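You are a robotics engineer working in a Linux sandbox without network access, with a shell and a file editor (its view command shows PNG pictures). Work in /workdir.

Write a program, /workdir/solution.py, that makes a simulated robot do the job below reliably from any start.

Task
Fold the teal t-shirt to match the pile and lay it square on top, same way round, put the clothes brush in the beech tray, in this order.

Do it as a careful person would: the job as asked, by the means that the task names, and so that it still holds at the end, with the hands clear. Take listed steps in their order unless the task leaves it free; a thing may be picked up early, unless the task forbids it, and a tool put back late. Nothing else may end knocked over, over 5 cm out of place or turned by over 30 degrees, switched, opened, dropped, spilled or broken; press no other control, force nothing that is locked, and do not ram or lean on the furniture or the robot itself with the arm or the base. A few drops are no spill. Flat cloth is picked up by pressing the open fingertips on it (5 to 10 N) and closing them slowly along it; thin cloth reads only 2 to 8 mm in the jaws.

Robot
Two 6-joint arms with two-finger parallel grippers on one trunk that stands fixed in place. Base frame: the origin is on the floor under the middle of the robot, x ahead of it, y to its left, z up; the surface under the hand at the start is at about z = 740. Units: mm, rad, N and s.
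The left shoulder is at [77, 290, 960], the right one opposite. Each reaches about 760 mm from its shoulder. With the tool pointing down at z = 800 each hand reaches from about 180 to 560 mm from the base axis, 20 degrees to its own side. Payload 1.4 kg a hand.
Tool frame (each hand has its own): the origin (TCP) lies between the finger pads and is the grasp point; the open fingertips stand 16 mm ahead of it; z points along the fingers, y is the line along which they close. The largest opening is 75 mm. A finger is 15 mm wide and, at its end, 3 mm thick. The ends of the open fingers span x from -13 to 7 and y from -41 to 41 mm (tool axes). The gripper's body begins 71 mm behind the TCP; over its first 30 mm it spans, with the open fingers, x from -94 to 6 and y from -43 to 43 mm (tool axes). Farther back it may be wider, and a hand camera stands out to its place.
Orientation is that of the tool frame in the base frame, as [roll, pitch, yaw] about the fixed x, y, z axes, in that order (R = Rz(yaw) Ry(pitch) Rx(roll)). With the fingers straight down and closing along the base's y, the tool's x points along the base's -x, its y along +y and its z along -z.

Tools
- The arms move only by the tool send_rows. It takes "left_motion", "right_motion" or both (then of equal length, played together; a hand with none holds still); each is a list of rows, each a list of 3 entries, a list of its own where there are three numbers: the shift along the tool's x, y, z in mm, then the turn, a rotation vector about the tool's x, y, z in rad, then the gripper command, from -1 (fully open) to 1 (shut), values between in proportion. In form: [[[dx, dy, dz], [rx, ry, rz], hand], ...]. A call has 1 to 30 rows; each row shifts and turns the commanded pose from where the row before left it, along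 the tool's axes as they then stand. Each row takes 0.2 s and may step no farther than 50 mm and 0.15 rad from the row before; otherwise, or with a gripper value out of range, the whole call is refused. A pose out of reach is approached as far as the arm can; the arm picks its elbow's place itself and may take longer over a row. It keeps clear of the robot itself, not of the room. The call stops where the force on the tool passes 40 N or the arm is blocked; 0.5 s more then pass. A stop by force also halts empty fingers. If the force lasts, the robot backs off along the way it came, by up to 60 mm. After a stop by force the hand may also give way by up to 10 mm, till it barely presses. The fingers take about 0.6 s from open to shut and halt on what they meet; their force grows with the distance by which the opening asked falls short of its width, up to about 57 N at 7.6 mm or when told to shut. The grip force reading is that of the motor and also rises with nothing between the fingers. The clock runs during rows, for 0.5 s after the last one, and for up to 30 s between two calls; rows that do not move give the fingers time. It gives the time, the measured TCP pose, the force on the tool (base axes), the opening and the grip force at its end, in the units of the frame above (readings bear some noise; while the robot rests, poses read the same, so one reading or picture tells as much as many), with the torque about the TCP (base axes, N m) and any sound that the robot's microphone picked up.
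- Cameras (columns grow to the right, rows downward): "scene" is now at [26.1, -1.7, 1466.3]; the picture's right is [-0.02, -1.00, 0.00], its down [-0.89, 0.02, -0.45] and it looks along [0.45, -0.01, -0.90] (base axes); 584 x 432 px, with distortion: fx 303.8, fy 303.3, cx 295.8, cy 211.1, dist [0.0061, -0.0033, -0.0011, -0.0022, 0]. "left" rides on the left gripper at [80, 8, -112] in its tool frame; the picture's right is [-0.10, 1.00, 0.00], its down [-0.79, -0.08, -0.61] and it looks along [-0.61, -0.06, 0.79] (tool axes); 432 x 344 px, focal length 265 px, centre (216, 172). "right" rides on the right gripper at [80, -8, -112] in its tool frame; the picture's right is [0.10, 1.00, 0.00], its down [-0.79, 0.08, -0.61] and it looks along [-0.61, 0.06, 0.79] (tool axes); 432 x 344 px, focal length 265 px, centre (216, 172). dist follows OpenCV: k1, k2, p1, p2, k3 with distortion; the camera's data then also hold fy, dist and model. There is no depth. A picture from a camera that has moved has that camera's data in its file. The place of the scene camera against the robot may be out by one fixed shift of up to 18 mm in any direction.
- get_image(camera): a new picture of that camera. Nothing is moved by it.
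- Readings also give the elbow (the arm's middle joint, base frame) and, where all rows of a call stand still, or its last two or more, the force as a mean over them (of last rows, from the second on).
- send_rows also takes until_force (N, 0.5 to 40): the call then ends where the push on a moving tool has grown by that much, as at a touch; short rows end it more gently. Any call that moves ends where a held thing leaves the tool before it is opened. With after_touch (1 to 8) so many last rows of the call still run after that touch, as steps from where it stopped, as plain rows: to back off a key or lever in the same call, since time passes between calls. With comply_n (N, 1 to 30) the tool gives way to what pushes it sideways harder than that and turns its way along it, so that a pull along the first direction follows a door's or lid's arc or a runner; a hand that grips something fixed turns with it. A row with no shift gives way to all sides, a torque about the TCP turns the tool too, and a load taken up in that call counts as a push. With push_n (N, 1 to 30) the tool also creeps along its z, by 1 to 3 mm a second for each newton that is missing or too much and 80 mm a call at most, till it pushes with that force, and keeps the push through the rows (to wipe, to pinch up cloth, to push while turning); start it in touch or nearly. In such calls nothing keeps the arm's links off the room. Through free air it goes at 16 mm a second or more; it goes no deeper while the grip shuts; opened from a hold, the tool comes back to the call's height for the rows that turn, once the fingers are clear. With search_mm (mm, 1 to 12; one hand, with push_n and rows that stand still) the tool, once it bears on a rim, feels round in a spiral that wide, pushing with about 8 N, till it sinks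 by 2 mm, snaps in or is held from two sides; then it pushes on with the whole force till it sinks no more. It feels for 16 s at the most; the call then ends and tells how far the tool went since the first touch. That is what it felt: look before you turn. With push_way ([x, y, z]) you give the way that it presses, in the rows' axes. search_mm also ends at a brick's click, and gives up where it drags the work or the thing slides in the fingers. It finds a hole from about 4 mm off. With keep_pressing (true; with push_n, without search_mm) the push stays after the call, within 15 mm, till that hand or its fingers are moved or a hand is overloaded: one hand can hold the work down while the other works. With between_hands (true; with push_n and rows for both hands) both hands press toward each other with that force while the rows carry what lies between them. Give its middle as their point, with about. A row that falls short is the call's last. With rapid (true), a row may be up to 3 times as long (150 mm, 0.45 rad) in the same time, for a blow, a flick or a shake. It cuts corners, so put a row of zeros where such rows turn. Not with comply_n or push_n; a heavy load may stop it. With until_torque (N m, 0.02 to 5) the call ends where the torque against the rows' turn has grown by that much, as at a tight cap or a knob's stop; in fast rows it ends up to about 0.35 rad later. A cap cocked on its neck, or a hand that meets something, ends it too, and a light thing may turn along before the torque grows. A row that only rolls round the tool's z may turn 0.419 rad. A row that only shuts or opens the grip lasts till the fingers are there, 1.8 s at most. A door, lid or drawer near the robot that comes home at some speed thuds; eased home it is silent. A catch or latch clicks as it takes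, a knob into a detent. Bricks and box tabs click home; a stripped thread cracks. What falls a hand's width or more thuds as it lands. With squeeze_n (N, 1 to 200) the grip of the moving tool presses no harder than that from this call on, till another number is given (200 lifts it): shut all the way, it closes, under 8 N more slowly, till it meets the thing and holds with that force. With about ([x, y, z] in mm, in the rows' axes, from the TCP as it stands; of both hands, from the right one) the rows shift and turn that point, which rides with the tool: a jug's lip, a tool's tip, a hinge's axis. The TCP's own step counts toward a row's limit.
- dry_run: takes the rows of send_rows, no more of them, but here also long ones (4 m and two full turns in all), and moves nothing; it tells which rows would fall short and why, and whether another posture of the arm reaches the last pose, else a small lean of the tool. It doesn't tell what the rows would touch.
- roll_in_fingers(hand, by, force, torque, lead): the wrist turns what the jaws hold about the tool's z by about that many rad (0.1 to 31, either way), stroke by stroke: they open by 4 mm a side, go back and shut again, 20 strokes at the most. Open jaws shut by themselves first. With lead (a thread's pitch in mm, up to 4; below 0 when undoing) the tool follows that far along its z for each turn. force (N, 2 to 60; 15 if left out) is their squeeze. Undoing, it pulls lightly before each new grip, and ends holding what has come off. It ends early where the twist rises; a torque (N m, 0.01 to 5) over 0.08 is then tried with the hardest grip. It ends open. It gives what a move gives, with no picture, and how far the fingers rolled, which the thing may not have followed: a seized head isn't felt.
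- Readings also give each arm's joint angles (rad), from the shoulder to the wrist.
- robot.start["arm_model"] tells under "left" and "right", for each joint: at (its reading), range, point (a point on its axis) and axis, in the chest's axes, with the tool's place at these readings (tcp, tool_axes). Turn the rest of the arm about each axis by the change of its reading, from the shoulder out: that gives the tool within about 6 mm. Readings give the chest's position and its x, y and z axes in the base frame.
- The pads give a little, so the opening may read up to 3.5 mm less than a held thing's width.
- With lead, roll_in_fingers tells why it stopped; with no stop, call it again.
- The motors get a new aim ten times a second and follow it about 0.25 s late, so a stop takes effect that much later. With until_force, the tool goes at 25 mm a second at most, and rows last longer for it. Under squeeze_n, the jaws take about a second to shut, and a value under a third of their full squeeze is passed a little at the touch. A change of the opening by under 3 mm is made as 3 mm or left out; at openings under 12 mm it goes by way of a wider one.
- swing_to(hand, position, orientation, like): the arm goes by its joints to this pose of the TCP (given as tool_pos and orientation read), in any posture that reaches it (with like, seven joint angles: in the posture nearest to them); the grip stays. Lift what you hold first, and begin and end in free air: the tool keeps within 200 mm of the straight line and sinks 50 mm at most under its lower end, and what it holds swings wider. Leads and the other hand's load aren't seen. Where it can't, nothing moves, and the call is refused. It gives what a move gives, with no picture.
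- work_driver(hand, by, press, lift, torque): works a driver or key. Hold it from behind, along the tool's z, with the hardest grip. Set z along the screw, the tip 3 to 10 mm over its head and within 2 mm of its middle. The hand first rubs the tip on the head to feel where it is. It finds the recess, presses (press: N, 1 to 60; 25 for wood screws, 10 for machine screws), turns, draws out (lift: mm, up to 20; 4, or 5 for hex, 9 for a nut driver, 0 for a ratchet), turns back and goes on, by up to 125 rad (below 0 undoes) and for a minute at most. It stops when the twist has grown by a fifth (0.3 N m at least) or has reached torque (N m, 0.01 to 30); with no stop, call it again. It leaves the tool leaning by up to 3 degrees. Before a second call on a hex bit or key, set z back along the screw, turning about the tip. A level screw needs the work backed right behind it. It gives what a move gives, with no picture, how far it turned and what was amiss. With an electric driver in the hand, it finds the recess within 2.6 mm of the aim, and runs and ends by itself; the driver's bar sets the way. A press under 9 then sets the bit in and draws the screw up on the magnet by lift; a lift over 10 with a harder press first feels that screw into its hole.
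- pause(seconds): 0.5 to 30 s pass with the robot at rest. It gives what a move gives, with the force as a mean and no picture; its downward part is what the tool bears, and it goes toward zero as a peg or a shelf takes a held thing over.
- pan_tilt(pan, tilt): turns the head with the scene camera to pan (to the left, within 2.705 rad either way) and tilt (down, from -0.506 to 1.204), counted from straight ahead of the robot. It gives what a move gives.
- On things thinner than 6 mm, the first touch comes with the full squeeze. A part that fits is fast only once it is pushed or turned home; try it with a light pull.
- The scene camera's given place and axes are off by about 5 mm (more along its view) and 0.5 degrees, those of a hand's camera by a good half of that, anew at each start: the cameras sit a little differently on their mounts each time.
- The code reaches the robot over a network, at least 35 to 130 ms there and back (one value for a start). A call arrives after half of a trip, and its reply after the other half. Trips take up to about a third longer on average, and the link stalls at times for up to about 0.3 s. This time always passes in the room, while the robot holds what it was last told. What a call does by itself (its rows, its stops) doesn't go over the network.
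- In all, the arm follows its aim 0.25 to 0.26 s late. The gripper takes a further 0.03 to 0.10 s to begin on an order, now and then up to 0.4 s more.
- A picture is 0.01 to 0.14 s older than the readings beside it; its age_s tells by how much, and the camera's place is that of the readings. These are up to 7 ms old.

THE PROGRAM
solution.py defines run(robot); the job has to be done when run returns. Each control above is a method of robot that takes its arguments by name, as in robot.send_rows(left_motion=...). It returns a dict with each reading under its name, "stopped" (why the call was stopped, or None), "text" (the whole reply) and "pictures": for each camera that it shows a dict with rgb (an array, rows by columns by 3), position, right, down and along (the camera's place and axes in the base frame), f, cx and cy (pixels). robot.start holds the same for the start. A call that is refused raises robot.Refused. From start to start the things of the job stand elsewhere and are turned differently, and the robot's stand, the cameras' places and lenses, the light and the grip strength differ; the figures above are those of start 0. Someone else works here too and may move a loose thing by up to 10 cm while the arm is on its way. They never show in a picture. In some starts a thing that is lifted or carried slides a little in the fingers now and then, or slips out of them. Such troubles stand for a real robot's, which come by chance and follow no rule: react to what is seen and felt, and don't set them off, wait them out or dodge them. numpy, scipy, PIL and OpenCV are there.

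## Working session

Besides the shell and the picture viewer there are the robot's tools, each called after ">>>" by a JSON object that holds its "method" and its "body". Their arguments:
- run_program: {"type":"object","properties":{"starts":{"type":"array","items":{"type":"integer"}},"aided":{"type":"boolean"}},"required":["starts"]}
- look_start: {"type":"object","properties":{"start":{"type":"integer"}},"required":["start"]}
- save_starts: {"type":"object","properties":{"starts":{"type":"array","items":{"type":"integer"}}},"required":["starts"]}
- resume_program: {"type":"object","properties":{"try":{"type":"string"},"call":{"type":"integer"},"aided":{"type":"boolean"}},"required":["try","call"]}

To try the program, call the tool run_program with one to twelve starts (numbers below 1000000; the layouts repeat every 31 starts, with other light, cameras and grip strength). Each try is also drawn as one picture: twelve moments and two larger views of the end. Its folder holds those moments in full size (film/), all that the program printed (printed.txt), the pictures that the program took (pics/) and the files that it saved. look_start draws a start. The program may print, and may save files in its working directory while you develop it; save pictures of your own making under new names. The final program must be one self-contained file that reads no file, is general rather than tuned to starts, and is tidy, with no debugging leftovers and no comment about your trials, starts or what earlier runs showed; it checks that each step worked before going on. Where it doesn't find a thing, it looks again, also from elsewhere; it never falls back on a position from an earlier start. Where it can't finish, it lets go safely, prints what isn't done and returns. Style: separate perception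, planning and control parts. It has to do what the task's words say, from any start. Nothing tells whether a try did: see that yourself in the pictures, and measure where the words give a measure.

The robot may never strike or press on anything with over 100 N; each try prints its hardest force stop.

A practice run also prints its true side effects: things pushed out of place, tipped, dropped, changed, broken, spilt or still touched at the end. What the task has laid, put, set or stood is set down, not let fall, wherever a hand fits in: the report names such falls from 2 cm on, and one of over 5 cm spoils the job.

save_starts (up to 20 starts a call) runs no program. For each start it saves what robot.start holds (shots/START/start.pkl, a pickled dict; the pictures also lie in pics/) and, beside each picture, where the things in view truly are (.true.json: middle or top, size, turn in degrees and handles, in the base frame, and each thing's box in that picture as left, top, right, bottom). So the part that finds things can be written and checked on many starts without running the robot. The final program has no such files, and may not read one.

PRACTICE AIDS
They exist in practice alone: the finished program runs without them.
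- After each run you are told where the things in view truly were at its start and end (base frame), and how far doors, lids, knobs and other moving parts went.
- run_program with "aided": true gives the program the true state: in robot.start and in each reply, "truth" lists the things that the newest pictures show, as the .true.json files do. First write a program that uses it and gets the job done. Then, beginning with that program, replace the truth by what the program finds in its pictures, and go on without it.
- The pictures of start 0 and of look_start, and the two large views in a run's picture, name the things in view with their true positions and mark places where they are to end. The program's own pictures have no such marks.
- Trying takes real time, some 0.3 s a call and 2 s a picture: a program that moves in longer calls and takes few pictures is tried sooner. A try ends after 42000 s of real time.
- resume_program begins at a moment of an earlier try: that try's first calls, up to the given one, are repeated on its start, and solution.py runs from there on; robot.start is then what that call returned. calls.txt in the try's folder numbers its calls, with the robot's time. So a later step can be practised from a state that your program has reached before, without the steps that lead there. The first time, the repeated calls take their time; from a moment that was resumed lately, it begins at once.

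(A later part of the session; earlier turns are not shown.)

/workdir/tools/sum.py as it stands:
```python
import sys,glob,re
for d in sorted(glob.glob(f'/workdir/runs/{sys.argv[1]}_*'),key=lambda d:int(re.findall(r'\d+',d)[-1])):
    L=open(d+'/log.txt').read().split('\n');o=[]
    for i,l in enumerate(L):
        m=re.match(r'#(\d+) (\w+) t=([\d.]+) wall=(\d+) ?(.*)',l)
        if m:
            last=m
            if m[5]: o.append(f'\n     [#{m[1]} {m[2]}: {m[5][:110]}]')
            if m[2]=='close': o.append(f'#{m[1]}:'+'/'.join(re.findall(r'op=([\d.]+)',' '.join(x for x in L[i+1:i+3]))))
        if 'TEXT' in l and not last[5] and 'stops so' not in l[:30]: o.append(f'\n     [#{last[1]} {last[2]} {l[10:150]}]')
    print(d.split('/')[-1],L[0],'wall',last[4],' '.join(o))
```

```bash
cd /workdir && cat dev/ctl1.py dev/var.py dev/steps.py dev/e5.py
```

```text
class Abort(Exception):
    pass


class Ctl:
    def __init__(s, robot):
        s.r = robot
        s.last = robot.start
        s.cmd = {h: s.meas(h) for h in HANDS}
        s.open = {h: (0.0 if s.last[h + "_grasp_force"] > 5 else min(s.last[h + "_opening"], 75)) for h in HANDS}
        s.t0 = time.time()
        s.n = 0
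        s.shirt = None

    def meas(s, h):
        R = Rot.from_euler("xyz", s.last[h + "_orientation"]).as_matrix()
        return np.array(s.last[h + "_tool_pos"], float) + R @ TIP, R

    def log(s, tag, hands=HANDS):
        L = s.last
        print(f"#{s.n} {tag} t={L['time_s']} wall={time.time()-s.t0:.0f}", L['stopped'] or "")
        for h in hands:
            p, R = s.meas(h)
            e = np.degrees(Rot.from_matrix(R @ s.cmd[h][1].T).magnitude())
            print(f"    {h[0]} tip={p.round()} err={np.round(p-s.cmd[h][0])} rot={e:.0f} z={R[:,2].round(1)} F={np.round(L[h+'_ft_force'])} op={L[h+'_opening']} gf={L[h+'_grasp_force']:.0f}")

    def play(s, paths, tag="", **kw):
        n = len(next(iter(paths.values())))
        size = math.ceil(n / math.ceil(n / 30))
        for i in range(0, n, size):
            a = {}
            for h, path in paths.items():
                rows = []
                p0, R0 = s.cmd[h]
                for p, R, g in path[i:i + size]:
                    rows.append([(R0.T @ (p - R @ TIP - p0) + TIP).tolist(), Rot.from_matrix(R0.T @ R).as_rotvec().tolist(), float(np.clip(1 - 2 * g / 75, -1, 1))])
                    p0, R0 = p, R
                    s.open[h] = g
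                s.cmd[h] = (p0, R0)
                a[h + "_motion"] = rows
            s.last = s.r.send_rows(**a, **kw)
            s.n += 1
            s.log(tag, list(paths))
            extra = [l for l in s.last["text"].split("\n") if not l.startswith(("time_s", "left_", "right_", "left joints", "right joints", "chest", "head"))]
            if extra:
                print("   TEXT", extra)
            if s.last["stopped"] or "out of reach" in s.last["text"] or any(np.linalg.norm(s.meas(h)[0] - s.cmd[h][0]) > 38 for h in paths):
                print("   RESYNC")
                for h in paths:
                    s.cmd[h] = s.meas(h)
                raise Abort()
        return s.last

    def go(s, tag, *keys, **kw):
        """keys: dict(left=(tip,R,open), right=..., step=, n=)"""
        hands = [h for h in HANDS if any(h in k for k in keys)]
        cur = {h: (*s.cmd[h], s.open[h]) for h in hands}
        paths = {h: [] for h in hands}
        for k in keys:
            n = k.get("n", 1)
            G = {}
            for h in hands:
                g = list(k.get(h, ())) + [None] * 3
                p0, R0, o0 = cur[h]
                p = p0 if g[0] is None else np.array(g[0], float)
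                R, bad = feasible_R(h, p, R0 if g[1] is None else g[1]) if not k.get("raw") else (R0 if g[1] is None else g[1], 0)
                if bad > 0.04:
                    print("   !! strain", tag, h, p, round(bad, 2))
                rv = Rot.from_matrix(R0.T @ R).as_rotvec()
                G[h] = (p, R, o0 if g[2] is None else g[2], rv)
                n = max(n, math.ceil((np.linalg.norm(p - p0) + 16 * np.linalg.norm(rv)) / k.get("step", 30)), math.ceil(np.linalg.norm(rv) / 0.14))
            for h, (p, R, o, rv) in G.items():
                p0, R0, o0 = cur[h]
                paths[h] += [(p0 + (p - p0) * t, R0 @ Rot.from_rotvec(rv * t).as_matrix(), o0 + (o - o0) * t) for t in np.arange(1, n + 1) / n]
                cur[h] = (p, R, o)
        return s.play(paths, tag, **kw)

    def pic(s, cam="scene"):
        r = s.r.get_image(camera=cam)
        s.n += 1
        T = r.get("truth", [])
        for t in T if isinstance(T, list) else T.get("things", []):
            if t["name"] == "teal t-shirt":
                s.shirt = t
                I = lambda v: np.array(v).astype(int).tolist()
                if cam == "scene":
                    print("   truth c", I(t["centre"]), "own", I(t["own_corners"]), "neck", I(t["neck"]), "top", t["top_z"], "open", t["lies_open"], "cor", I(np.array(t["corners"])[:, :2]))
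        print(f"#{s.n} pic {cam}")
        return r["pictures"][cam]

    def park(s):
        up = {h: (np.array([max(s.cmd[h][0][0], 290), s.cmd[h][0][1], max(s.cmd[h][0][2], 870)]),) for h in HANDS}
        s.go("park", dict(step=45, **up), dict(step=48, left=([320, 400, 930], tool_R(20)), right=([320, -400, 930], tool_R(-20))))
        return s.pic()

    def pinch(s, press=11, z=742, rows=6, look=False, order=None, hover=15, need=0.8, **grips):
        """hand=(xy, R, opening, inward)"""
        G = {}
        for h, (xy, R, o, inward) in grips.items():
            R, bad = feasible_R(h, [xy[0], xy[1], z], R, (4, 0.5, 1))
            print("   pinch", h, np.round(xy), "z", R[:, 2].round(2), "y", R[:, 1].round(2), round(bad, 2))
            reach = np.linalg.norm(np.array(xy) - base_of(h))
            G[h] = [np.array(xy, float), R, o, press * max(1, (reach / 420) ** 1.5), np.array(inward, float)]
        todo = list(G)
        at = lambda zz, k=0, o=None, hs=None: {h: ([*G[h][0], zz - k * G[h][3]], G[h][1], G[h][2] if o is None else o) for h in hs or todo}
        first = [dict(step=48, **at(z + 60, hs=[order]))] if order else []
        s.go("over", *first, dict(step=48, **at(z + 60)), dict(step=20, **at(z + hover)))
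        for attempt in range(3):
            s.go("close", dict(step=6, **at(z + 3, 1)), dict(n=rows, **at(z - 3, 1, 0)), dict(n=2, **at(z + 2, 1, 0)))
            if look:
                for h in todo: s.pic(h)
            todo = [h for h in todo if s.last[h + "_opening"] < need]
            if not todo or attempt == 2:
                break
            back = [dict(n=3, **at(z)), dict(step=15, **at(z + 25))]
            for h in todo:
                G[h][0] = G[h][0] + 7 * G[h][4]
                G[h][3] *= 1.3
            s.go("retry", *back, dict(step=25, **at(z + hover)))
        return {h: G[h][1] for h in G}


def variant(robot):
    F = VARIANT_F
    f = robot.start["pictures"]["scene"]["f"] if "scene" in robot.start.get("pictures", {}) else robot.get_image(camera="scene")["pictures"]["scene"]["f"]
    return F.get(f, 0)
VARIANT_F = {303.8: 0, 285.2: 1, 287.4: 2, 233.2: 3, 235.1: 4, 303.0: 5, 262.6: 6, 267.3: 7, 288.2: 8, 285.3: 9, 263.4: 10, 294.4: 11}
import builtins
_LOG = open("log.txt", "w") if __import__("os").getcwd() != "/workdir" else None


def print(*a):
    builtins.print(*a, file=_LOG, flush=True)


class Frame:
    """u from hem to neck, v to the left (print down, hem far)"""
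    def __init__(s, t):
        a, b = np.array(t["own_corners"])[:2, :2]
        s.o = (a + b) / 2
        s.ev = unit(a - b)
        s.eu = np.array([-s.ev[1], s.ev[0]])
        s.yaw = math.degrees(math.atan2(-s.eu[1], -s.eu[0]))

    def __call__(s, u, v, z=None):
        p = s.o + u * s.eu + v * s.ev
        return p if z is None else np.array([p[0], p[1], z])


def pair(f, **k):
    return dict({h: f(h, SIDE[h]) for h in HANDS}, **k)


def flip(c, d, radial, xend, y0=20, inset=15, dh=0):
    tips = {"left": (np.array([494, 266.]), np.array([.433, -.901])), "right": (np.array([410, -207.]), np.array([.724, .69]))}
    grips = {}
    for h, (t, e) in tips.items():
        n = SIDE[h] * np.array([e[1], -e[0]])
        yaw = math.degrees(math.atan2(e[1], e[0]))
        grips[h] = (t + d * e + inset * n, tool_R(yaw if radial else 15 * SIDE[h]), 40 if radial else 36, n)
    c.pinch(press=13, **grips)
    half = 278 - .925 * d - .38 * inset + (9 if radial else -2) + dh
    hang = 385 + .379 * d - inset + (0 if radial else 12)
    Rs = lambda a, s: tool_R(-90 * s if radial else 0, a)
    K = lambda x, z, a, hf=half, o=None, **k: pair(lambda h, s: ([x, y0 + s * hf, z], None if a is None else Rs(a, s), o), **k)
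    top = 740 + hang
    c.go("lift", pair(lambda h, s: (c.cmd[h][0] + [0, 0, 60],), step=20), K(500, 880, 25), K(520, 1050, 55, step=40), K(600, top + 45, 85, step=35), K(740, top + 40, 100), K(775, top + 35, 100, step=15))
    c.pic()
    d = xend - 225
    c.go("lay", K(750, top + 5, 97, step=15), K(690, top - 45, 85, step=25), K(500 + d * .7, top - 190, 50, step=35),
         K(310 + d, 840, 15, step=35), K(245 + d, 775, 0, step=25), K(xend, 750, 0, step=15))
    c.go("open", K(xend - 3, 750, None, o=30, n=3), K(xend - 12, 775, None, half + 8, step=12), K(xend - 10, 830, None))
    c.park()


def arc(a, b, height, R, n=4):
    out = []
    for t in np.arange(1, n + 1) / n:
        w = (1 - math.cos(math.pi * t)) / 2 * 0.5 + t * 0.5
        p = a + (b - a) * w + UP * height * math.sin(math.pi * t)
        out.append((p, R))
    return out


def inward(s, a):
    """wrist out to its own side by a degrees"""
    return Rot.from_euler("x", -a * s, degrees=True).as_matrix()


def unflap(c, F, nu, vv=110):
    fold = (nu + 462) / 2
    edge = 475 - (vv - 58) * .41
    u0 = 2 * fold - edge + 16
    c.pinch(press=7, hover=28, **{h: (F(u0, SIDE[h] * vv), inward(SIDE[h], 20) @ tool_R(F.yaw - 80 * SIDE[h]), 36, F.eu) for h in HANDS})
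    K = lambda u, z, o=None, dv=0, **k: pair(lambda h, s: (F(u, s * (vv + dv), z), None, o), **k)
    e = edge - 8
    c.go("unflap", K(u0 + 15, 770, step=15), K(fold, 780, step=20), K(e - 20, 768, dv=3, step=20), K(e, 749, dv=4, step=12), K(e + 3, 749, 26, 4, n=3), K(e + 18, 772, dv=4, step=12), K(e, 830))
    c.park()


def hem_fold(c, F, u=70, v=168, line=108):
    Rs = c.pinch(press=13, **{h: (F(u, SIDE[h] * v), tool_R(F.yaw - 5 * SIDE[h]), 40, -SIDE[h] * F.ev) for h in HANDS})
    A = {h: F(u, SIDE[h] * v, 745) for h in HANDS}
    B = {h: F(u, SIDE[h] * (2 * line - v), 752) for h in HANDS}
    arcs = {h: arc(A[h], B[h], 35, None) for h in HANDS}
    c.go("fold", *[pair(lambda h, s: (arcs[h][i][0], inward(s, 4 * (i + 1)) @ Rs[h]), step=20) for i in range(4)],
         pair(lambda h, s: (B[h] + [0, 0, 3], None, 26), n=3), pair(lambda h, s: (B[h] + [0, -3 * s, 30],), step=12), pair(lambda h, s: (B[h] + [-20, 5 * s, 70],)))
    c.park()


def sleeve_fold(c, F, h, u, v, du=0, line=108, lean=-30, zend=755):
    s = SIDE[h]
    R = c.pinch(press=14, need=2.3, **{h: (F(u, s * v), tool_R(F.yaw + 20 * s), 40, -s * F.ev)})[h]
    a, b = F(u, s * v, 745), F(u + du, s * (2 * line - v), zend)
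    ks = [{h: (k[0], inward(s, lean * (i + 1) / 4) @ tool_R(F.yaw + 20 * s * (1 - (i + 1) / 2))), "step": 25} for i, k in enumerate(arc(a, b, .55 * (v - line), None))]
    c.go("fold", *ks, {h: (b + [0, -3 * s, 2], None, 22), "n": 3}, {h: (b + [0, -s * 30, 18],), "step": 12}, {h: (b + [0, -s * 35, 60],)}, {h: (a + [0, s * 30, 150], tool_R(0)), "step": 48},
         {h: ([320, 400 * s, 930], tool_R(20 * s)), "step": 48})
    c.pic()


def half(c, F, hem, v=97):
    u, e = (30, 470 - 30) if hem else (425, 470 - 425)
    Rs = c.pinch(press=15, hover=28, need=3.5, **{h: (F(u, SIDE[h] * v), tool_R(F.yaw, 0 if hem else -20), 50, -SIDE[h] * F.ev) for h in HANDS})
    K = lambda t, z, a, o=None, dv=0, **k: pair(lambda h, s: (F(u + (e - u) * t, s * (v - 6 + dv), z), None if a is None else inward(s, 15) @ tool_R(F.yaw, a), o), **k)
    a0, a1 = (25, -20) if hem else (-20, 30)
    c.go("half", K(.03, 785, a0, step=15), K(.2, 850, a0 * .6), K(.5, 885, 0), K(.8, 850, a1 * .6), K(.96, 790, a1, step=20), K(1, 762, a1, step=12))
    c.go("open", K(1, 765, None, 30, n=3), K(1.02, 790, None, dv=18, step=12), K(1, 850, None, dv=25))
    c.park()


def carry(c, F, hem, hands, pile=(306, -395)):
    C = np.array(c.shirt["corners"])[:, :2]
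    U = np.sort((C - F.o) @ F.eu)
    uf = U[:2].mean() if hem else U[2:].mean()
    sg = 1 if hem else -1
    print("fold at", uf)
    V = {"right": 0} if hands == 1 else {"left": 80, "right": -80}
    side = 0 if hands == 1 else 24
    c.pinch(press=15, hover=45, **{h: (F(uf + sg * 14, vv), inward(SIDE[h], side) @ tool_R(F.yaw - (90 if hands == 1 else 80) * SIDE[h]), 60, sg * F.eu) for h, vv in V.items()})
    def K(xy, z, a, yaw=None, o=None, **k):
        return dict({h: ([xy[0], xy[1] + vv, z], None if a is None else inward(SIDE[h], side) @ tool_R(yaw if yaw is not None else -85 * SIDE[h], a), o) for h, vv in V.items()}, **k)
    c.go("up", K(F(uf + sg * 20, 0), 790, 0, step=15), K(F(uf + sg * 70, 0), 890, 0, step=25), K(F(uf + sg * 130, 0), 970, 10, step=25), K(F(uf + sg * 130, 0), 1040, 20, step=25))
    c.pic()
    yaw = -90 if hem else None
    x, y = pile
    if hem:
        c.go("turn", K((400, -130), 1050, 20, 0), K((x + 150, y), 1050, 20, yaw))
    else:
        c.go("turn", K((x + 150, y), 1050, 20, yaw))
    c.pic()
    c.go("lay", K((x + 140, y), 1000, 20, yaw, step=20), K((x + 80, y), 965, 10, yaw, step=20), K((x - 40, y), 870, 0, yaw, step=20), K((x - 95, y), 815, 0, yaw, step=15), K((x - 108, y), 795, 0, yaw, step=10))
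    c.go("open", K((x - 111, y), 795, None, o=30, n=3), K((x - 113, y), 830, None, step=10), K((x - 60, y), 880, None))
    c.go("park", dict(left=([320, 400, 930], tool_R(20)), right=([330, -200, 950], tool_R(0)), step=48), dict(right=([420, 30, 950], tool_R(30)), step=48))
    c.pic()


def run(robot):
    v = variant(robot)
    print("variant", v)
    c = Ctl(robot)
    try:
        d, radial, xend = [(65, 0, 305), (80, 1, 295), (130, 1, 260)][v % 3]
        flip(c, d, radial, xend, dh=3 if radial else 0)
        F = Frame(c.shirt)
        nu = (np.array(c.shirt["neck"][:2]) - F.o) @ F.eu
        if nu < 420:
            unflap(c, F, nu)
        else:
            c.pic()
        F = Frame(c.shirt)
        hem_fold(c, F, u=[60, 110][v % 2])
        u, vv = [(340, 238), (360, 246)][v // 2 % 2]
        sleeve_fold(c, F, "left", u, vv)
        sleeve_fold(c, F, "right", u, vv, zend=760)
        hem = v // 3 == 0
        half(c, F, hem)
        carry(c, F, hem, 2 if v // 3 == 2 else 1)
    except Abort:
        c.pic()
```

>>> {"method": "run_program", "body": {"starts": [0,31,62,93,124,155,186,217,248], "aided": true}}

```text
start 0: the program ran to its end; ended at 54 s after 20 calls; force stops 0; side effects: none; picture: runs/008_start0/film.png
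truly, at the start (base frame, mm): teal t-shirt middle [384.0, 37.0, 747.0], its own corners (two of the hem, then the upper outer ends) [[220.0, 198.0, 742.0], [202.0, -86.0, 742.0], [418.0, -202.0, 743.0], [496.0, 262.0, 743.0]], the middle of its top edge [573.0, 9.0, 746.0], 67% lying open; clothes brush middle [303.0, 333.0, 756.0], turned 114.0 degrees; tee tray top [519.0, -367.0, 745.0], turned -95.0 degrees; folded teal t-shirt middle [306.0, -395.0, 771.0], turned -91.0 degrees; folded teal t-shirt middle [303.0, -392.0, 750.0], turned -93.0 degrees
truly, at the end (base frame, mm): teal t-shirt middle [318.0, 24.0, 748.0], its own corners (two of the hem, then the upper outer ends) [[511.0, 94.0, 760.0], [526.0, -27.0, 762.0], [260.0, -240.0, 748.0], [283.0, 271.0, 741.0]], the middle of its top edge [155.0, 19.0, 742.0], 62% lying open; clothes brush middle [303.0, 333.0, 756.0], turned 114.0 degrees; tee tray top [519.0, -367.0, 745.0], turned -95.0 degrees; folded teal t-shirt middle [306.0, -395.0, 771.0], turned -91.0 degrees; folded teal t-shirt middle [303.0, -392.0, 750.0], turned -93.0 degrees; beech tray middle [519.0, -367.0, 752.0], turned -95.0 degrees; wheel knob middle [420.0, 530.0, 749.0], turned -90.0 degrees; yellow slider middle [422.0, 602.0, 757.0], turned -102.0 degrees

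start 31: the program ran to its end; ended at 116 s after 35 calls; force stops 0; side effects: cat tee is still touched; picture: runs/008_start31/film.png
truly, at the start (base frame, mm): teal t-shirt middle [384.0, 37.0, 747.0], its own corners (two of the hem, then the upper outer ends) [[220.0, 198.0, 742.0], [202.0, -86.0, 742.0], [418.0, -202.0, 743.0], [496.0, 262.0, 743.0]], the middle of its top edge [573.0, 9.0, 746.0], 67% lying open; clothes brush middle [303.0, 333.0, 756.0], turned 114.0 degrees; tee tray top [519.0, -367.0, 745.0], turned -95.0 degrees; folded teal t-shirt middle [306.0, -395.0, 771.0], turned -91.0 degrees; folded teal t-shirt middle [303.0, -392.0, 750.0], turned -93.0 degrees; beech tray middle [519.0, -367.0, 752.0], turned -95.0 degrees
truly, at the end (base frame, mm): teal t-shirt middle [259.0, 31.0, 754.0], its own corners (two of the hem, then the upper outer ends) [[216.0, 109.0, 781.0], [164.0, -74.0, 766.0], [320.0, 59.0, 760.0], [262.0, 4.0, 749.0]], the middle of its top edge [177.0, 36.0, 742.0], 27% lying open; clothes brush middle [303.0, 333.0, 756.0], turned 114.0 degrees; folded teal t-shirt middle [303.0, -392.0, 750.0], turned -93.0 degrees; folded teal t-shirt middle [306.0, -395.0, 771.0], turned -91.0 degrees

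start 62: the program ran to its end; ended at 95 s after 35 calls; force stops 0; side effects: cat tee is still touched; picture: runs/008_start62/film.png
truly, at the start (base frame, mm): teal t-shirt middle [384.0, 37.0, 747.0], its own corners (two of the hem, then the upper outer ends) [[220.0, 198.0, 742.0], [202.0, -86.0, 742.0], [418.0, -202.0, 743.0], [496.0, 262.0, 743.0]], the middle of its top edge [573.0, 9.0, 746.0], 67% lying open; clothes brush middle [303.0, 333.0, 756.0], turned 114.0 degrees; tee tray top [519.0, -367.0, 745.0], turned -95.0 degrees; folded teal t-shirt middle [306.0, -395.0, 771.0], turned -91.0 degrees; folded teal t-shirt middle [303.0, -392.0, 750.0], turned -93.0 degrees; beech tray middle [519.0, -367.0, 752.0], turned -95.0 degrees; wheel knob middle [420.0, 530.0, 749.0], turned -90.0 degrees
truly, at the end (base frame, mm): teal t-shirt middle [447.0, 6.0, 747.0], its own corners (two of the hem, then the upper outer ends) [[680.0, 87.0, 758.0], [651.0, -71.0, 761.0], [359.0, -94.0, 777.0], [338.0, -9.0, 755.0]], the middle of its top edge [233.0, 22.0, 742.0], 62% lying open; clothes brush middle [303.0, 333.0, 756.0], turned 114.0 degrees; beech tray middle [519.0, -367.0, 752.0], turned -95.0 degrees

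start 93: the program ran to its end; ended at 54 s after 20 calls; force stops 0; side effects: none; picture: runs/008_start93/film.png
truly, at the start (base frame, mm): teal t-shirt middle [384.0, 37.0, 747.0], its own corners (two of the hem, then the upper outer ends) [[220.0, 198.0, 742.0], [202.0, -86.0, 742.0], [418.0, -202.0, 743.0], [496.0, 262.0, 743.0]], the middle of its top edge [573.0, 9.0, 746.0], 67% lying open; clothes brush middle [303.0, 333.0, 756.0], turned 114.0 degrees; tee tray top [519.0, -367.0, 745.0], turned -95.0 degrees; folded teal t-shirt middle [306.0, -395.0, 771.0], turned -91.0 degrees; folded teal t-shirt middle [303.0, -392.0, 750.0], turned -93.0 degrees; beech tray middle [519.0, -367.0, 752.0], turned -95.0 degrees
truly, at the end (base frame, mm): teal t-shirt middle [311.0, 18.0, 749.0], its own corners (two of the hem, then the upper outer ends) [[493.0, 134.0, 763.0], [489.0, -95.0, 753.0], [256.0, -242.0, 753.0], [256.0, 268.0, 747.0]], the middle of its top edge [146.0, 6.0, 742.0], 62% lying open; clothes brush middle [303.0, 333.0, 756.0], turned 114.0 degrees; tee tray top [519.0, -367.0, 745.0], turned -95.0 degrees; folded teal t-shirt middle [306.0, -395.0, 771.0], turned -91.0 degrees; folded teal t-shirt middle [303.0, -392.0, 750.0], turned -93.0 degrees; beech tray middle [519.0, -367.0, 752.0], turned -95.0 degrees

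start 124: the program ran to its end; ended at 102 s after 35 calls; force stops 0; side effects: cat tee is still touched; picture: runs/008_start124/film.png
truly, at the start (base frame, mm): teal t-shirt middle [384.0, 37.0, 747.0], its own corners (two of the hem, then the upper outer ends) [[220.0, 198.0, 742.0], [202.0, -86.0, 742.0], [418.0, -202.0, 743.0], [496.0, 262.0, 743.0]], the middle of its top edge [573.0, 9.0, 746.0], 67% lying open; clothes brush middle [303.0, 333.0, 756.0], turned 114.0 degrees; tee tray top [519.0, -367.0, 745.0], turned -95.0 degrees; folded teal t-shirt middle [306.0, -395.0, 771.0], turned -91.0 degrees; folded teal t-shirt middle [303.0, -392.0, 750.0], turned -93.0 degrees; beech tray middle [519.0, -367.0, 752.0], turned -95.0 degrees; wheel knob middle [420.0, 530.0, 749.0], turned -90.0 degrees
truly, at the end (base frame, mm): teal t-shirt middle [435.0, 30.0, 747.0], its own corners (two of the hem, then the upper outer ends) [[664.0, 79.0, 759.0], [658.0, -47.0, 772.0], [345.0, 72.0, 757.0], [328.0, -9.0, 750.0]], the middle of its top edge [219.0, 26.0, 742.0], 57% lying open; clothes brush middle [303.0, 333.0, 756.0], turned 114.0 degrees; folded teal t-shirt middle [303.0, -392.0, 750.0], turned -93.0 degrees; folded teal t-shirt middle [306.0, -395.0, 771.0], turned -91.0 degrees

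start 155: the program ran to its end; ended at 155 s after 52 calls; force stops 0; side effects: cat tee is still touched; picture: runs/008_start155/film.png
truly, at the start (base frame, mm): teal t-shirt middle [384.0, 37.0, 747.0], its own corners (two of the hem, then the upper outer ends) [[220.0, 198.0, 742.0], [202.0, -86.0, 742.0], [418.0, -202.0, 743.0], [496.0, 262.0, 743.0]], the middle of its top edge [573.0, 9.0, 746.0], 67% lying open; clothes brush middle [303.0, 333.0, 756.0], turned 114.0 degrees; tee tray top [519.0, -367.0, 745.0], turned -95.0 degrees; folded teal t-shirt middle [306.0, -395.0, 771.0], turned -91.0 degrees; folded teal t-shirt middle [303.0, -392.0, 750.0], turned -93.0 degrees; beech tray middle [519.0, -367.0, 752.0], turned -95.0 degrees
truly, at the end (base frame, mm): teal t-shirt middle [303.0, -407.0, 798.0], its own corners (two of the hem, then the upper outer ends) [[342.0, -419.0, 813.0], [330.0, -437.0, 792.0], [370.0, -431.0, 782.0], [416.0, -336.0, 784.0]], the middle of its top edge [413.0, -466.0, 813.0], 26% lying open; clothes brush middle [303.0, 333.0, 756.0], turned 114.0 degrees; wheel knob middle [420.0, 530.0, 749.0], turned -90.0 degrees; yellow slider middle [422.0, 602.0, 757.0], turned -102.0 degrees; stop peg middle [495.0, 630.0, 755.0], turned -90.0 degrees; red slider middle [422.0, 685.0, 757.0], turned -82.0 degrees; blue slider middle [422.0, 768.0, 757.0], turned -85.0 degrees; treat wheel middle [520.0, 730.0, 749.0], turned -90.0 degrees

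start 186: the program ran to its end; ended at 29 s after 11 calls; force stops 0; side effects: cat tee is still touched; picture: runs/008_start186/film.png
truly, at the start (base frame, mm): teal t-shirt middle [384.0, 37.0, 747.0], its own corners (two of the hem, then the upper outer ends) [[220.0, 198.0, 742.0], [202.0, -86.0, 742.0], [418.0, -202.0, 743.0], [496.0, 262.0, 743.0]], the middle of its top edge [573.0, 9.0, 746.0], 67% lying open; clothes brush middle [303.0, 333.0, 756.0], turned 114.0 degrees; tee tray top [519.0, -367.0, 745.0], turned -95.0 degrees; folded teal t-shirt middle [306.0, -395.0, 771.0], turned -91.0 degrees; folded teal t-shirt middle [303.0, -392.0, 750.0], turned -93.0 degrees; beech tray middle [519.0, -367.0, 752.0], turned -95.0 degrees; wheel knob middle [420.0, 530.0, 749.0], turned -90.0 degrees
truly, at the end (base frame, mm): teal t-shirt middle [431.0, 28.0, 745.0], its own corners (two of the hem, then the upper outer ends) [[640.0, 235.0, 742.0], [680.0, -123.0, 749.0], [306.0, -235.0, 754.0], [330.0, 262.0, 759.0]], the middle of its top edge [382.0, 20.0, 762.0], 77% lying open; clothes brush middle [303.0, 333.0, 756.0], turned 114.0 degrees; folded teal t-shirt middle [303.0, -392.0, 750.0], turned -93.0 degrees; folded teal t-shirt middle [306.0, -395.0, 771.0], turned -91.0 degrees; beech tray middle [519.0, -367.0, 752.0], turned -95.0 degrees

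start 217: the program ran to its end; ended at 73 s after 23 calls; force stops 0; side effects: tee brush is still touched; tee brush does not stay where it was left; picture: runs/008_start217/film.png
truly, at the start (base frame, mm): teal t-shirt middle [384.0, 37.0, 747.0], its own corners (two of the hem, then the upper outer ends) [[220.0, 198.0, 742.0], [202.0, -86.0, 742.0], [418.0, -202.0, 743.0], [496.0, 262.0, 743.0]], the middle of its top edge [573.0, 9.0, 746.0], 67% lying open; clothes brush middle [303.0, 333.0, 756.0], turned 114.0 degrees; tee tray top [519.0, -367.0, 745.0], turned -95.0 degrees; folded teal t-shirt middle [306.0, -395.0, 771.0], turned -91.0 degrees; folded teal t-shirt middle [303.0, -392.0, 750.0], turned -93.0 degrees; beech tray middle [519.0, -367.0, 752.0], turned -95.0 degrees
truly, at the end (base frame, mm): teal t-shirt middle [373.0, 27.0, 748.0], its own corners (two of the hem, then the upper outer ends) [[585.0, 117.0, 759.0], [593.0, -32.0, 755.0], [310.0, -227.0, 753.0], [307.0, 274.0, 756.0]], the middle of its top edge [206.0, 20.0, 742.0], 66% lying open; clothes brush middle [301.0, 316.0, 767.0], turned 102.0 degrees; tee tray top [519.0, -367.0, 745.0], turned -95.0 degrees; folded teal t-shirt middle [306.0, -395.0, 771.0], turned -91.0 degrees; folded teal t-shirt middle [303.0, -392.0, 750.0], turned -93.0 degrees; beech tray middle [519.0, -367.0, 752.0], turned -95.0 degrees; wheel knob middle [420.0, 530.0, 749.0], turned -90.0 degrees; yellow slider middle [422.0, 602.0, 757.0], turned -102.0 degrees; stop peg middle [495.0, 630.0, 755.0], turned -90.0 degrees

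start 248: the program ran to its end; ended at 28 s after 10 calls; force stops 0; side effects: none; picture: runs/008_start248/film.png
truly, at the start (base frame, mm): teal t-shirt middle [384.0, 37.0, 747.0], its own corners (two of the hem, then the upper outer ends) [[220.0, 198.0, 742.0], [202.0, -86.0, 742.0], [418.0, -202.0, 743.0], [496.0, 262.0, 743.0]], the middle of its top edge [573.0, 9.0, 746.0], 67% lying open; clothes brush middle [303.0, 333.0, 756.0], turned 114.0 degrees; tee tray top [519.0, -367.0, 745.0], turned -95.0 degrees; folded teal t-shirt middle [306.0, -395.0, 771.0], turned -91.0 degrees; folded teal t-shirt middle [303.0, -392.0, 750.0], turned -93.0 degrees; beech tray middle [519.0, -367.0, 752.0], turned -95.0 degrees; wheel knob middle [420.0, 530.0, 749.0], turned -90.0 degrees
truly, at the end (base frame, mm): teal t-shirt middle [424.0, 21.0, 744.0], its own corners (two of the hem, then the upper outer ends) [[647.0, 186.0, 742.0], [634.0, -140.0, 742.0], [311.0, -248.0, 753.0], [301.0, 284.0, 752.0]], the middle of its top edge [222.0, 16.0, 742.0], 96% lying open; clothes brush middle [303.0, 333.0, 756.0], turned 114.0 degrees; folded teal t-shirt middle [303.0, -392.0, 750.0], turned -93.0 degrees; folded teal t-shirt middle [306.0, -395.0, 771.0], turned -91.0 degrees
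```

```bash
cd /workdir && python3 tools/sum.py 008; cat tools/seq.py; ls runs/008_start155/pics
```

```text
008_start0 variant 0 wall 509 #2:3.1/3.1 #10:2.4/3.4 #15:2.4/2.7 
     [#19 over left hand out of reach, approached as far as the arm can: row 6 (row 6: the arm would meet the robot's body; short by 15.0 mm and 0.052 rad)]
008_start31 variant 1 wall 874 #2:2.7/2.7 #10:2.2/3.0 #15:1.9/2.2 #20:2.4 #25:1.9 #27:3.8 #32:4.6/3.5 
     [#34 open right hand out of reach, approached as far as the arm can: row 6 (row 6: the arm would meet the robot's body; short by 11.0 mm and 0.0 rad)"]
008_start62 variant 2 wall 597 #2:3.2/2.9 #11:2.0/2.3 #16:0.9 #18:1.7 #20:2.0 #25:0.0 #27:0.0 #29:0.0 #34:3.8/3.5
008_start93 variant 3 wall 490 #2:2.9/3.1 #10:2.3/3.4 #15:2.2/4.3 
     [#19 over left hand out of reach, approached as far as the arm can: row 12 (row 12: the arm would meet the robot's body; short by 12.0 mm and 0.087 ra]
008_start124 variant 4 wall 713 #2:3.4/2.8 #10:2.5/2.2 #15:2.0/2.2 #20:2.5 #25:2.2 #27:2.2 #29:2.2 
     [#34 close: stopped in row 12 (right hand): the held thing left the tool; the commanded pose is now the measured one] #34:7.8/8.4
008_start155 variant 5 wall 1069 #2:3.0/2.7 #11:2.7/0.0 #13:0.0 #15:2.4 #20:0.0 #22:0.0 #24:0.0 #29:0.0 #31:0.0 #33:0.0 #38:3.6/3.6 #44:5.1
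008_start186 variant 6 wall 343 #2:4.4/2.6 
     [#10 close: stopped in row 11 (left hand): the held thing left the tool; the commanded pose is now the measured one] #10:4.1/5.9
008_start217 variant 7 wall 549 #2:2.7/2.7 #10:2.9/5.8 #15:2.2/2.2 #20:0.0 #22:0.0
008_start248 variant 8 wall 251 #2:4.4/2.7 
     [#9 over left hand out of reach, approached as far as the arm can: row 11 (row 11: the arm would meet the other arm; short by 25.0 mm and 0.122 rad)']
import sys,glob,re,argparse,cv2,numpy as np
sys.path.insert(0,'/workdir/tools')
from top import *
a=argparse.ArgumentParser();a.add_argument('run');a.add_argument('-k',type=int,nargs='*');a.add_argument('-i',type=int,nargs='+');a.add_argument('-s',type=float,default=.5);a.add_argument('-c',type=int,default=0)
a.add_argument('-b',type=float,nargs=4,default=[170,730,-300,340]);a.add_argument('-z',type=float,default=742);a.add_argument('-o',default='/workdir/v/a.png');a=a.parse_args()
ims=[];lab=[]
for d in sorted(glob.glob(f'/workdir/runs/{a.run}_*'),key=lambda d:int(re.findall(r'\d+',d)[1])):
    k=int(re.findall(r'\d+',d)[1])
    if a.k and k not in a.k: continue
    F=sorted(glob.glob(d+'/pics/*scene.png'))
    for i in a.i:
        f=F[min(i,len(F)-1)];ims.append(top(load(f),*a.b,a.s,a.z));lab.append(f'{k}:{i}')
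cv2.imwrite(a.o,mont(ims,a.c or len(a.i),lab))
000_left.json
000_left.png
000_right.json
000_right.png
000_scene.json
000_scene.png
006_scene.json
006_scene.png
012_scene.json
012_scene.png
013_scene.json
013_scene.png
026_scene.json
026_scene.png
039_scene.json
039_scene.png
052_scene.json
052_scene.png
061_scene.json
061_scene.png
066_scene.json
066_scene.png
068_scene.json
068_scene.png
073_scene.json
073_scene.png
```

```bash
cd /workdir && python3 tools/seq.py 008 -k 31 62 124 155 -i 2 3 4 5 6 7 -s .5
```

```text
(no output)
```

View /workdir/v/a.png

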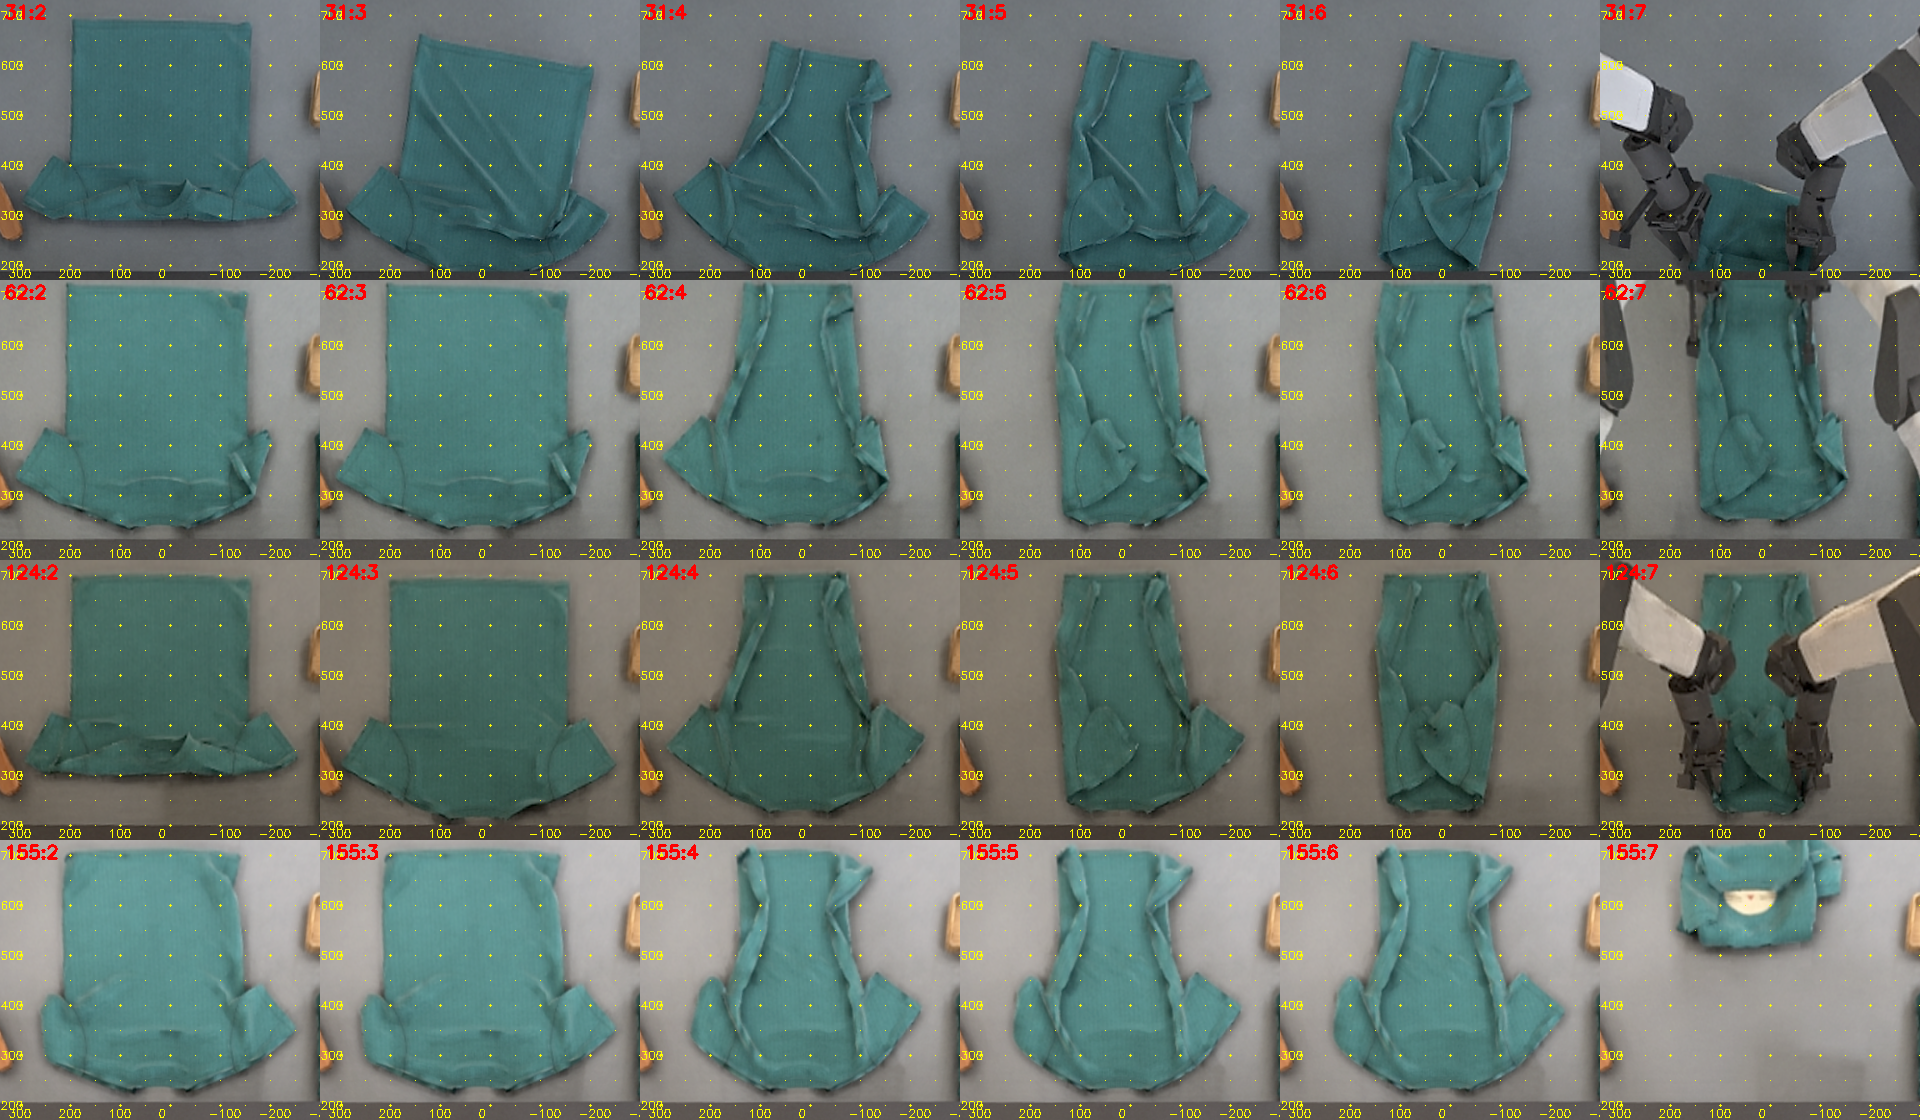

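```bash
cd /workdir && python3 tools/seq.py 008 -k 0 93 186 217 248 -i 2 3 4 -s .55 -c 6 -b 150 730 -300 340; grep -v "^    [lr] " runs/008_start155/log.txt | tail -40
```

```text
#24 close t=64.4 wall=538 
#25 fold t=68.9 wall=554 
#26 fold t=72.8 wall=564 
   truth c [432, 21, 746] own [[645, 128, 765], [631, -128, 753], [362, -219, 753], [344, 187, 741]] neck [218, 15, 742] top 772.0 open 0.73 cor [[631, -128], [673, 129], [297, 211], [241, -110]]
#27 pic scene
   pinch right [ 326. -230.] z [ 0.  0. -1.] y [0.3  0.95 0.  ] 0.0
#28 over t=75.0 wall=567 
#29 close t=78.2 wall=577 
#30 retry t=79.9 wall=582 
#31 close t=83.3 wall=599 
#32 retry t=85.1 wall=606 
#33 close t=88.4 wall=625 
#34 fold t=92.6 wall=637 
#35 fold t=96.6 wall=639 
   truth c [432, 19, 746] own [[645, 128, 765], [633, -128, 753], [355, -223, 753], [344, 187, 741]] neck [218, 15, 742] top 772.0 open 0.74 cor [[633, -128], [673, 129], [297, 211], [247, -119]]
#36 pic scene
   pinch left [225. 100.] z [-0.4  -0.   -0.91] y [-0.04  1.    0.02] 0.0
   pinch right [234. -94.] z [-0.35 -0.   -0.94] y [-0.04  1.    0.02] 0.0
#37 over t=99.2 wall=642 
#38 close t=103.8 wall=677 
#39 half t=109.8 wall=731 
#40 open t=122.3 wall=830 
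#41 park t=125.1 wall=832 
   truth c [593, 24, 754] own [[669, 62, 752], [637, -128, 752], [615, -118, 745], [528, 105, 785]] neck [595, 33, 750] top 798.0 open 0.29 cor [[503, -87], [657, -144], [668, 136], [525, 176]]
#42 pic scene
fold at 138.84656590814538
   pinch right [529.  18.] z [-0.    0.43 -0.9 ] y [-1.   -0.03 -0.01] 0.0
#43 over t=128.9 wall=835 
#44 close t=134.8 wall=882 
#45 up t=139.2 wall=926 
   truth c [649, 18, 906] own [[673, 10, 880], [617, -10, 838], [600, -50, 780], [616, 87, 760]] neck [746, 3, 840] top 1025.0 open 0.13 cor [[681, -89], [753, -11], [639, 105], [574, -25]]
#46 pic scene
#47 turn t=143.2 wall=955 
   truth c [451, -405, 940] own [[467, -426, 910], [403, -429, 883], [379, -450, 829], [424, -351, 785]] neck [539, -441, 870] top 1069.0 open 0.12 cor [[444, -516], [541, -449], [463, -320], [367, -422]]
#48 pic scene
#49 lay t=148.6 wall=1009 
#50 open t=151.1 wall=1034 
#51 park t=155.1 wall=1069 
   truth c [303, -407, 798] own [[342, -419, 813], [330, -437, 792], [370, -431, 782], [416, -336, 784]] neck [413, -466, 813] top 829.0 open 0.26 cor [[389, -520], [452, -310], [214, -350], [165, -430]]
#52 pic scene
```

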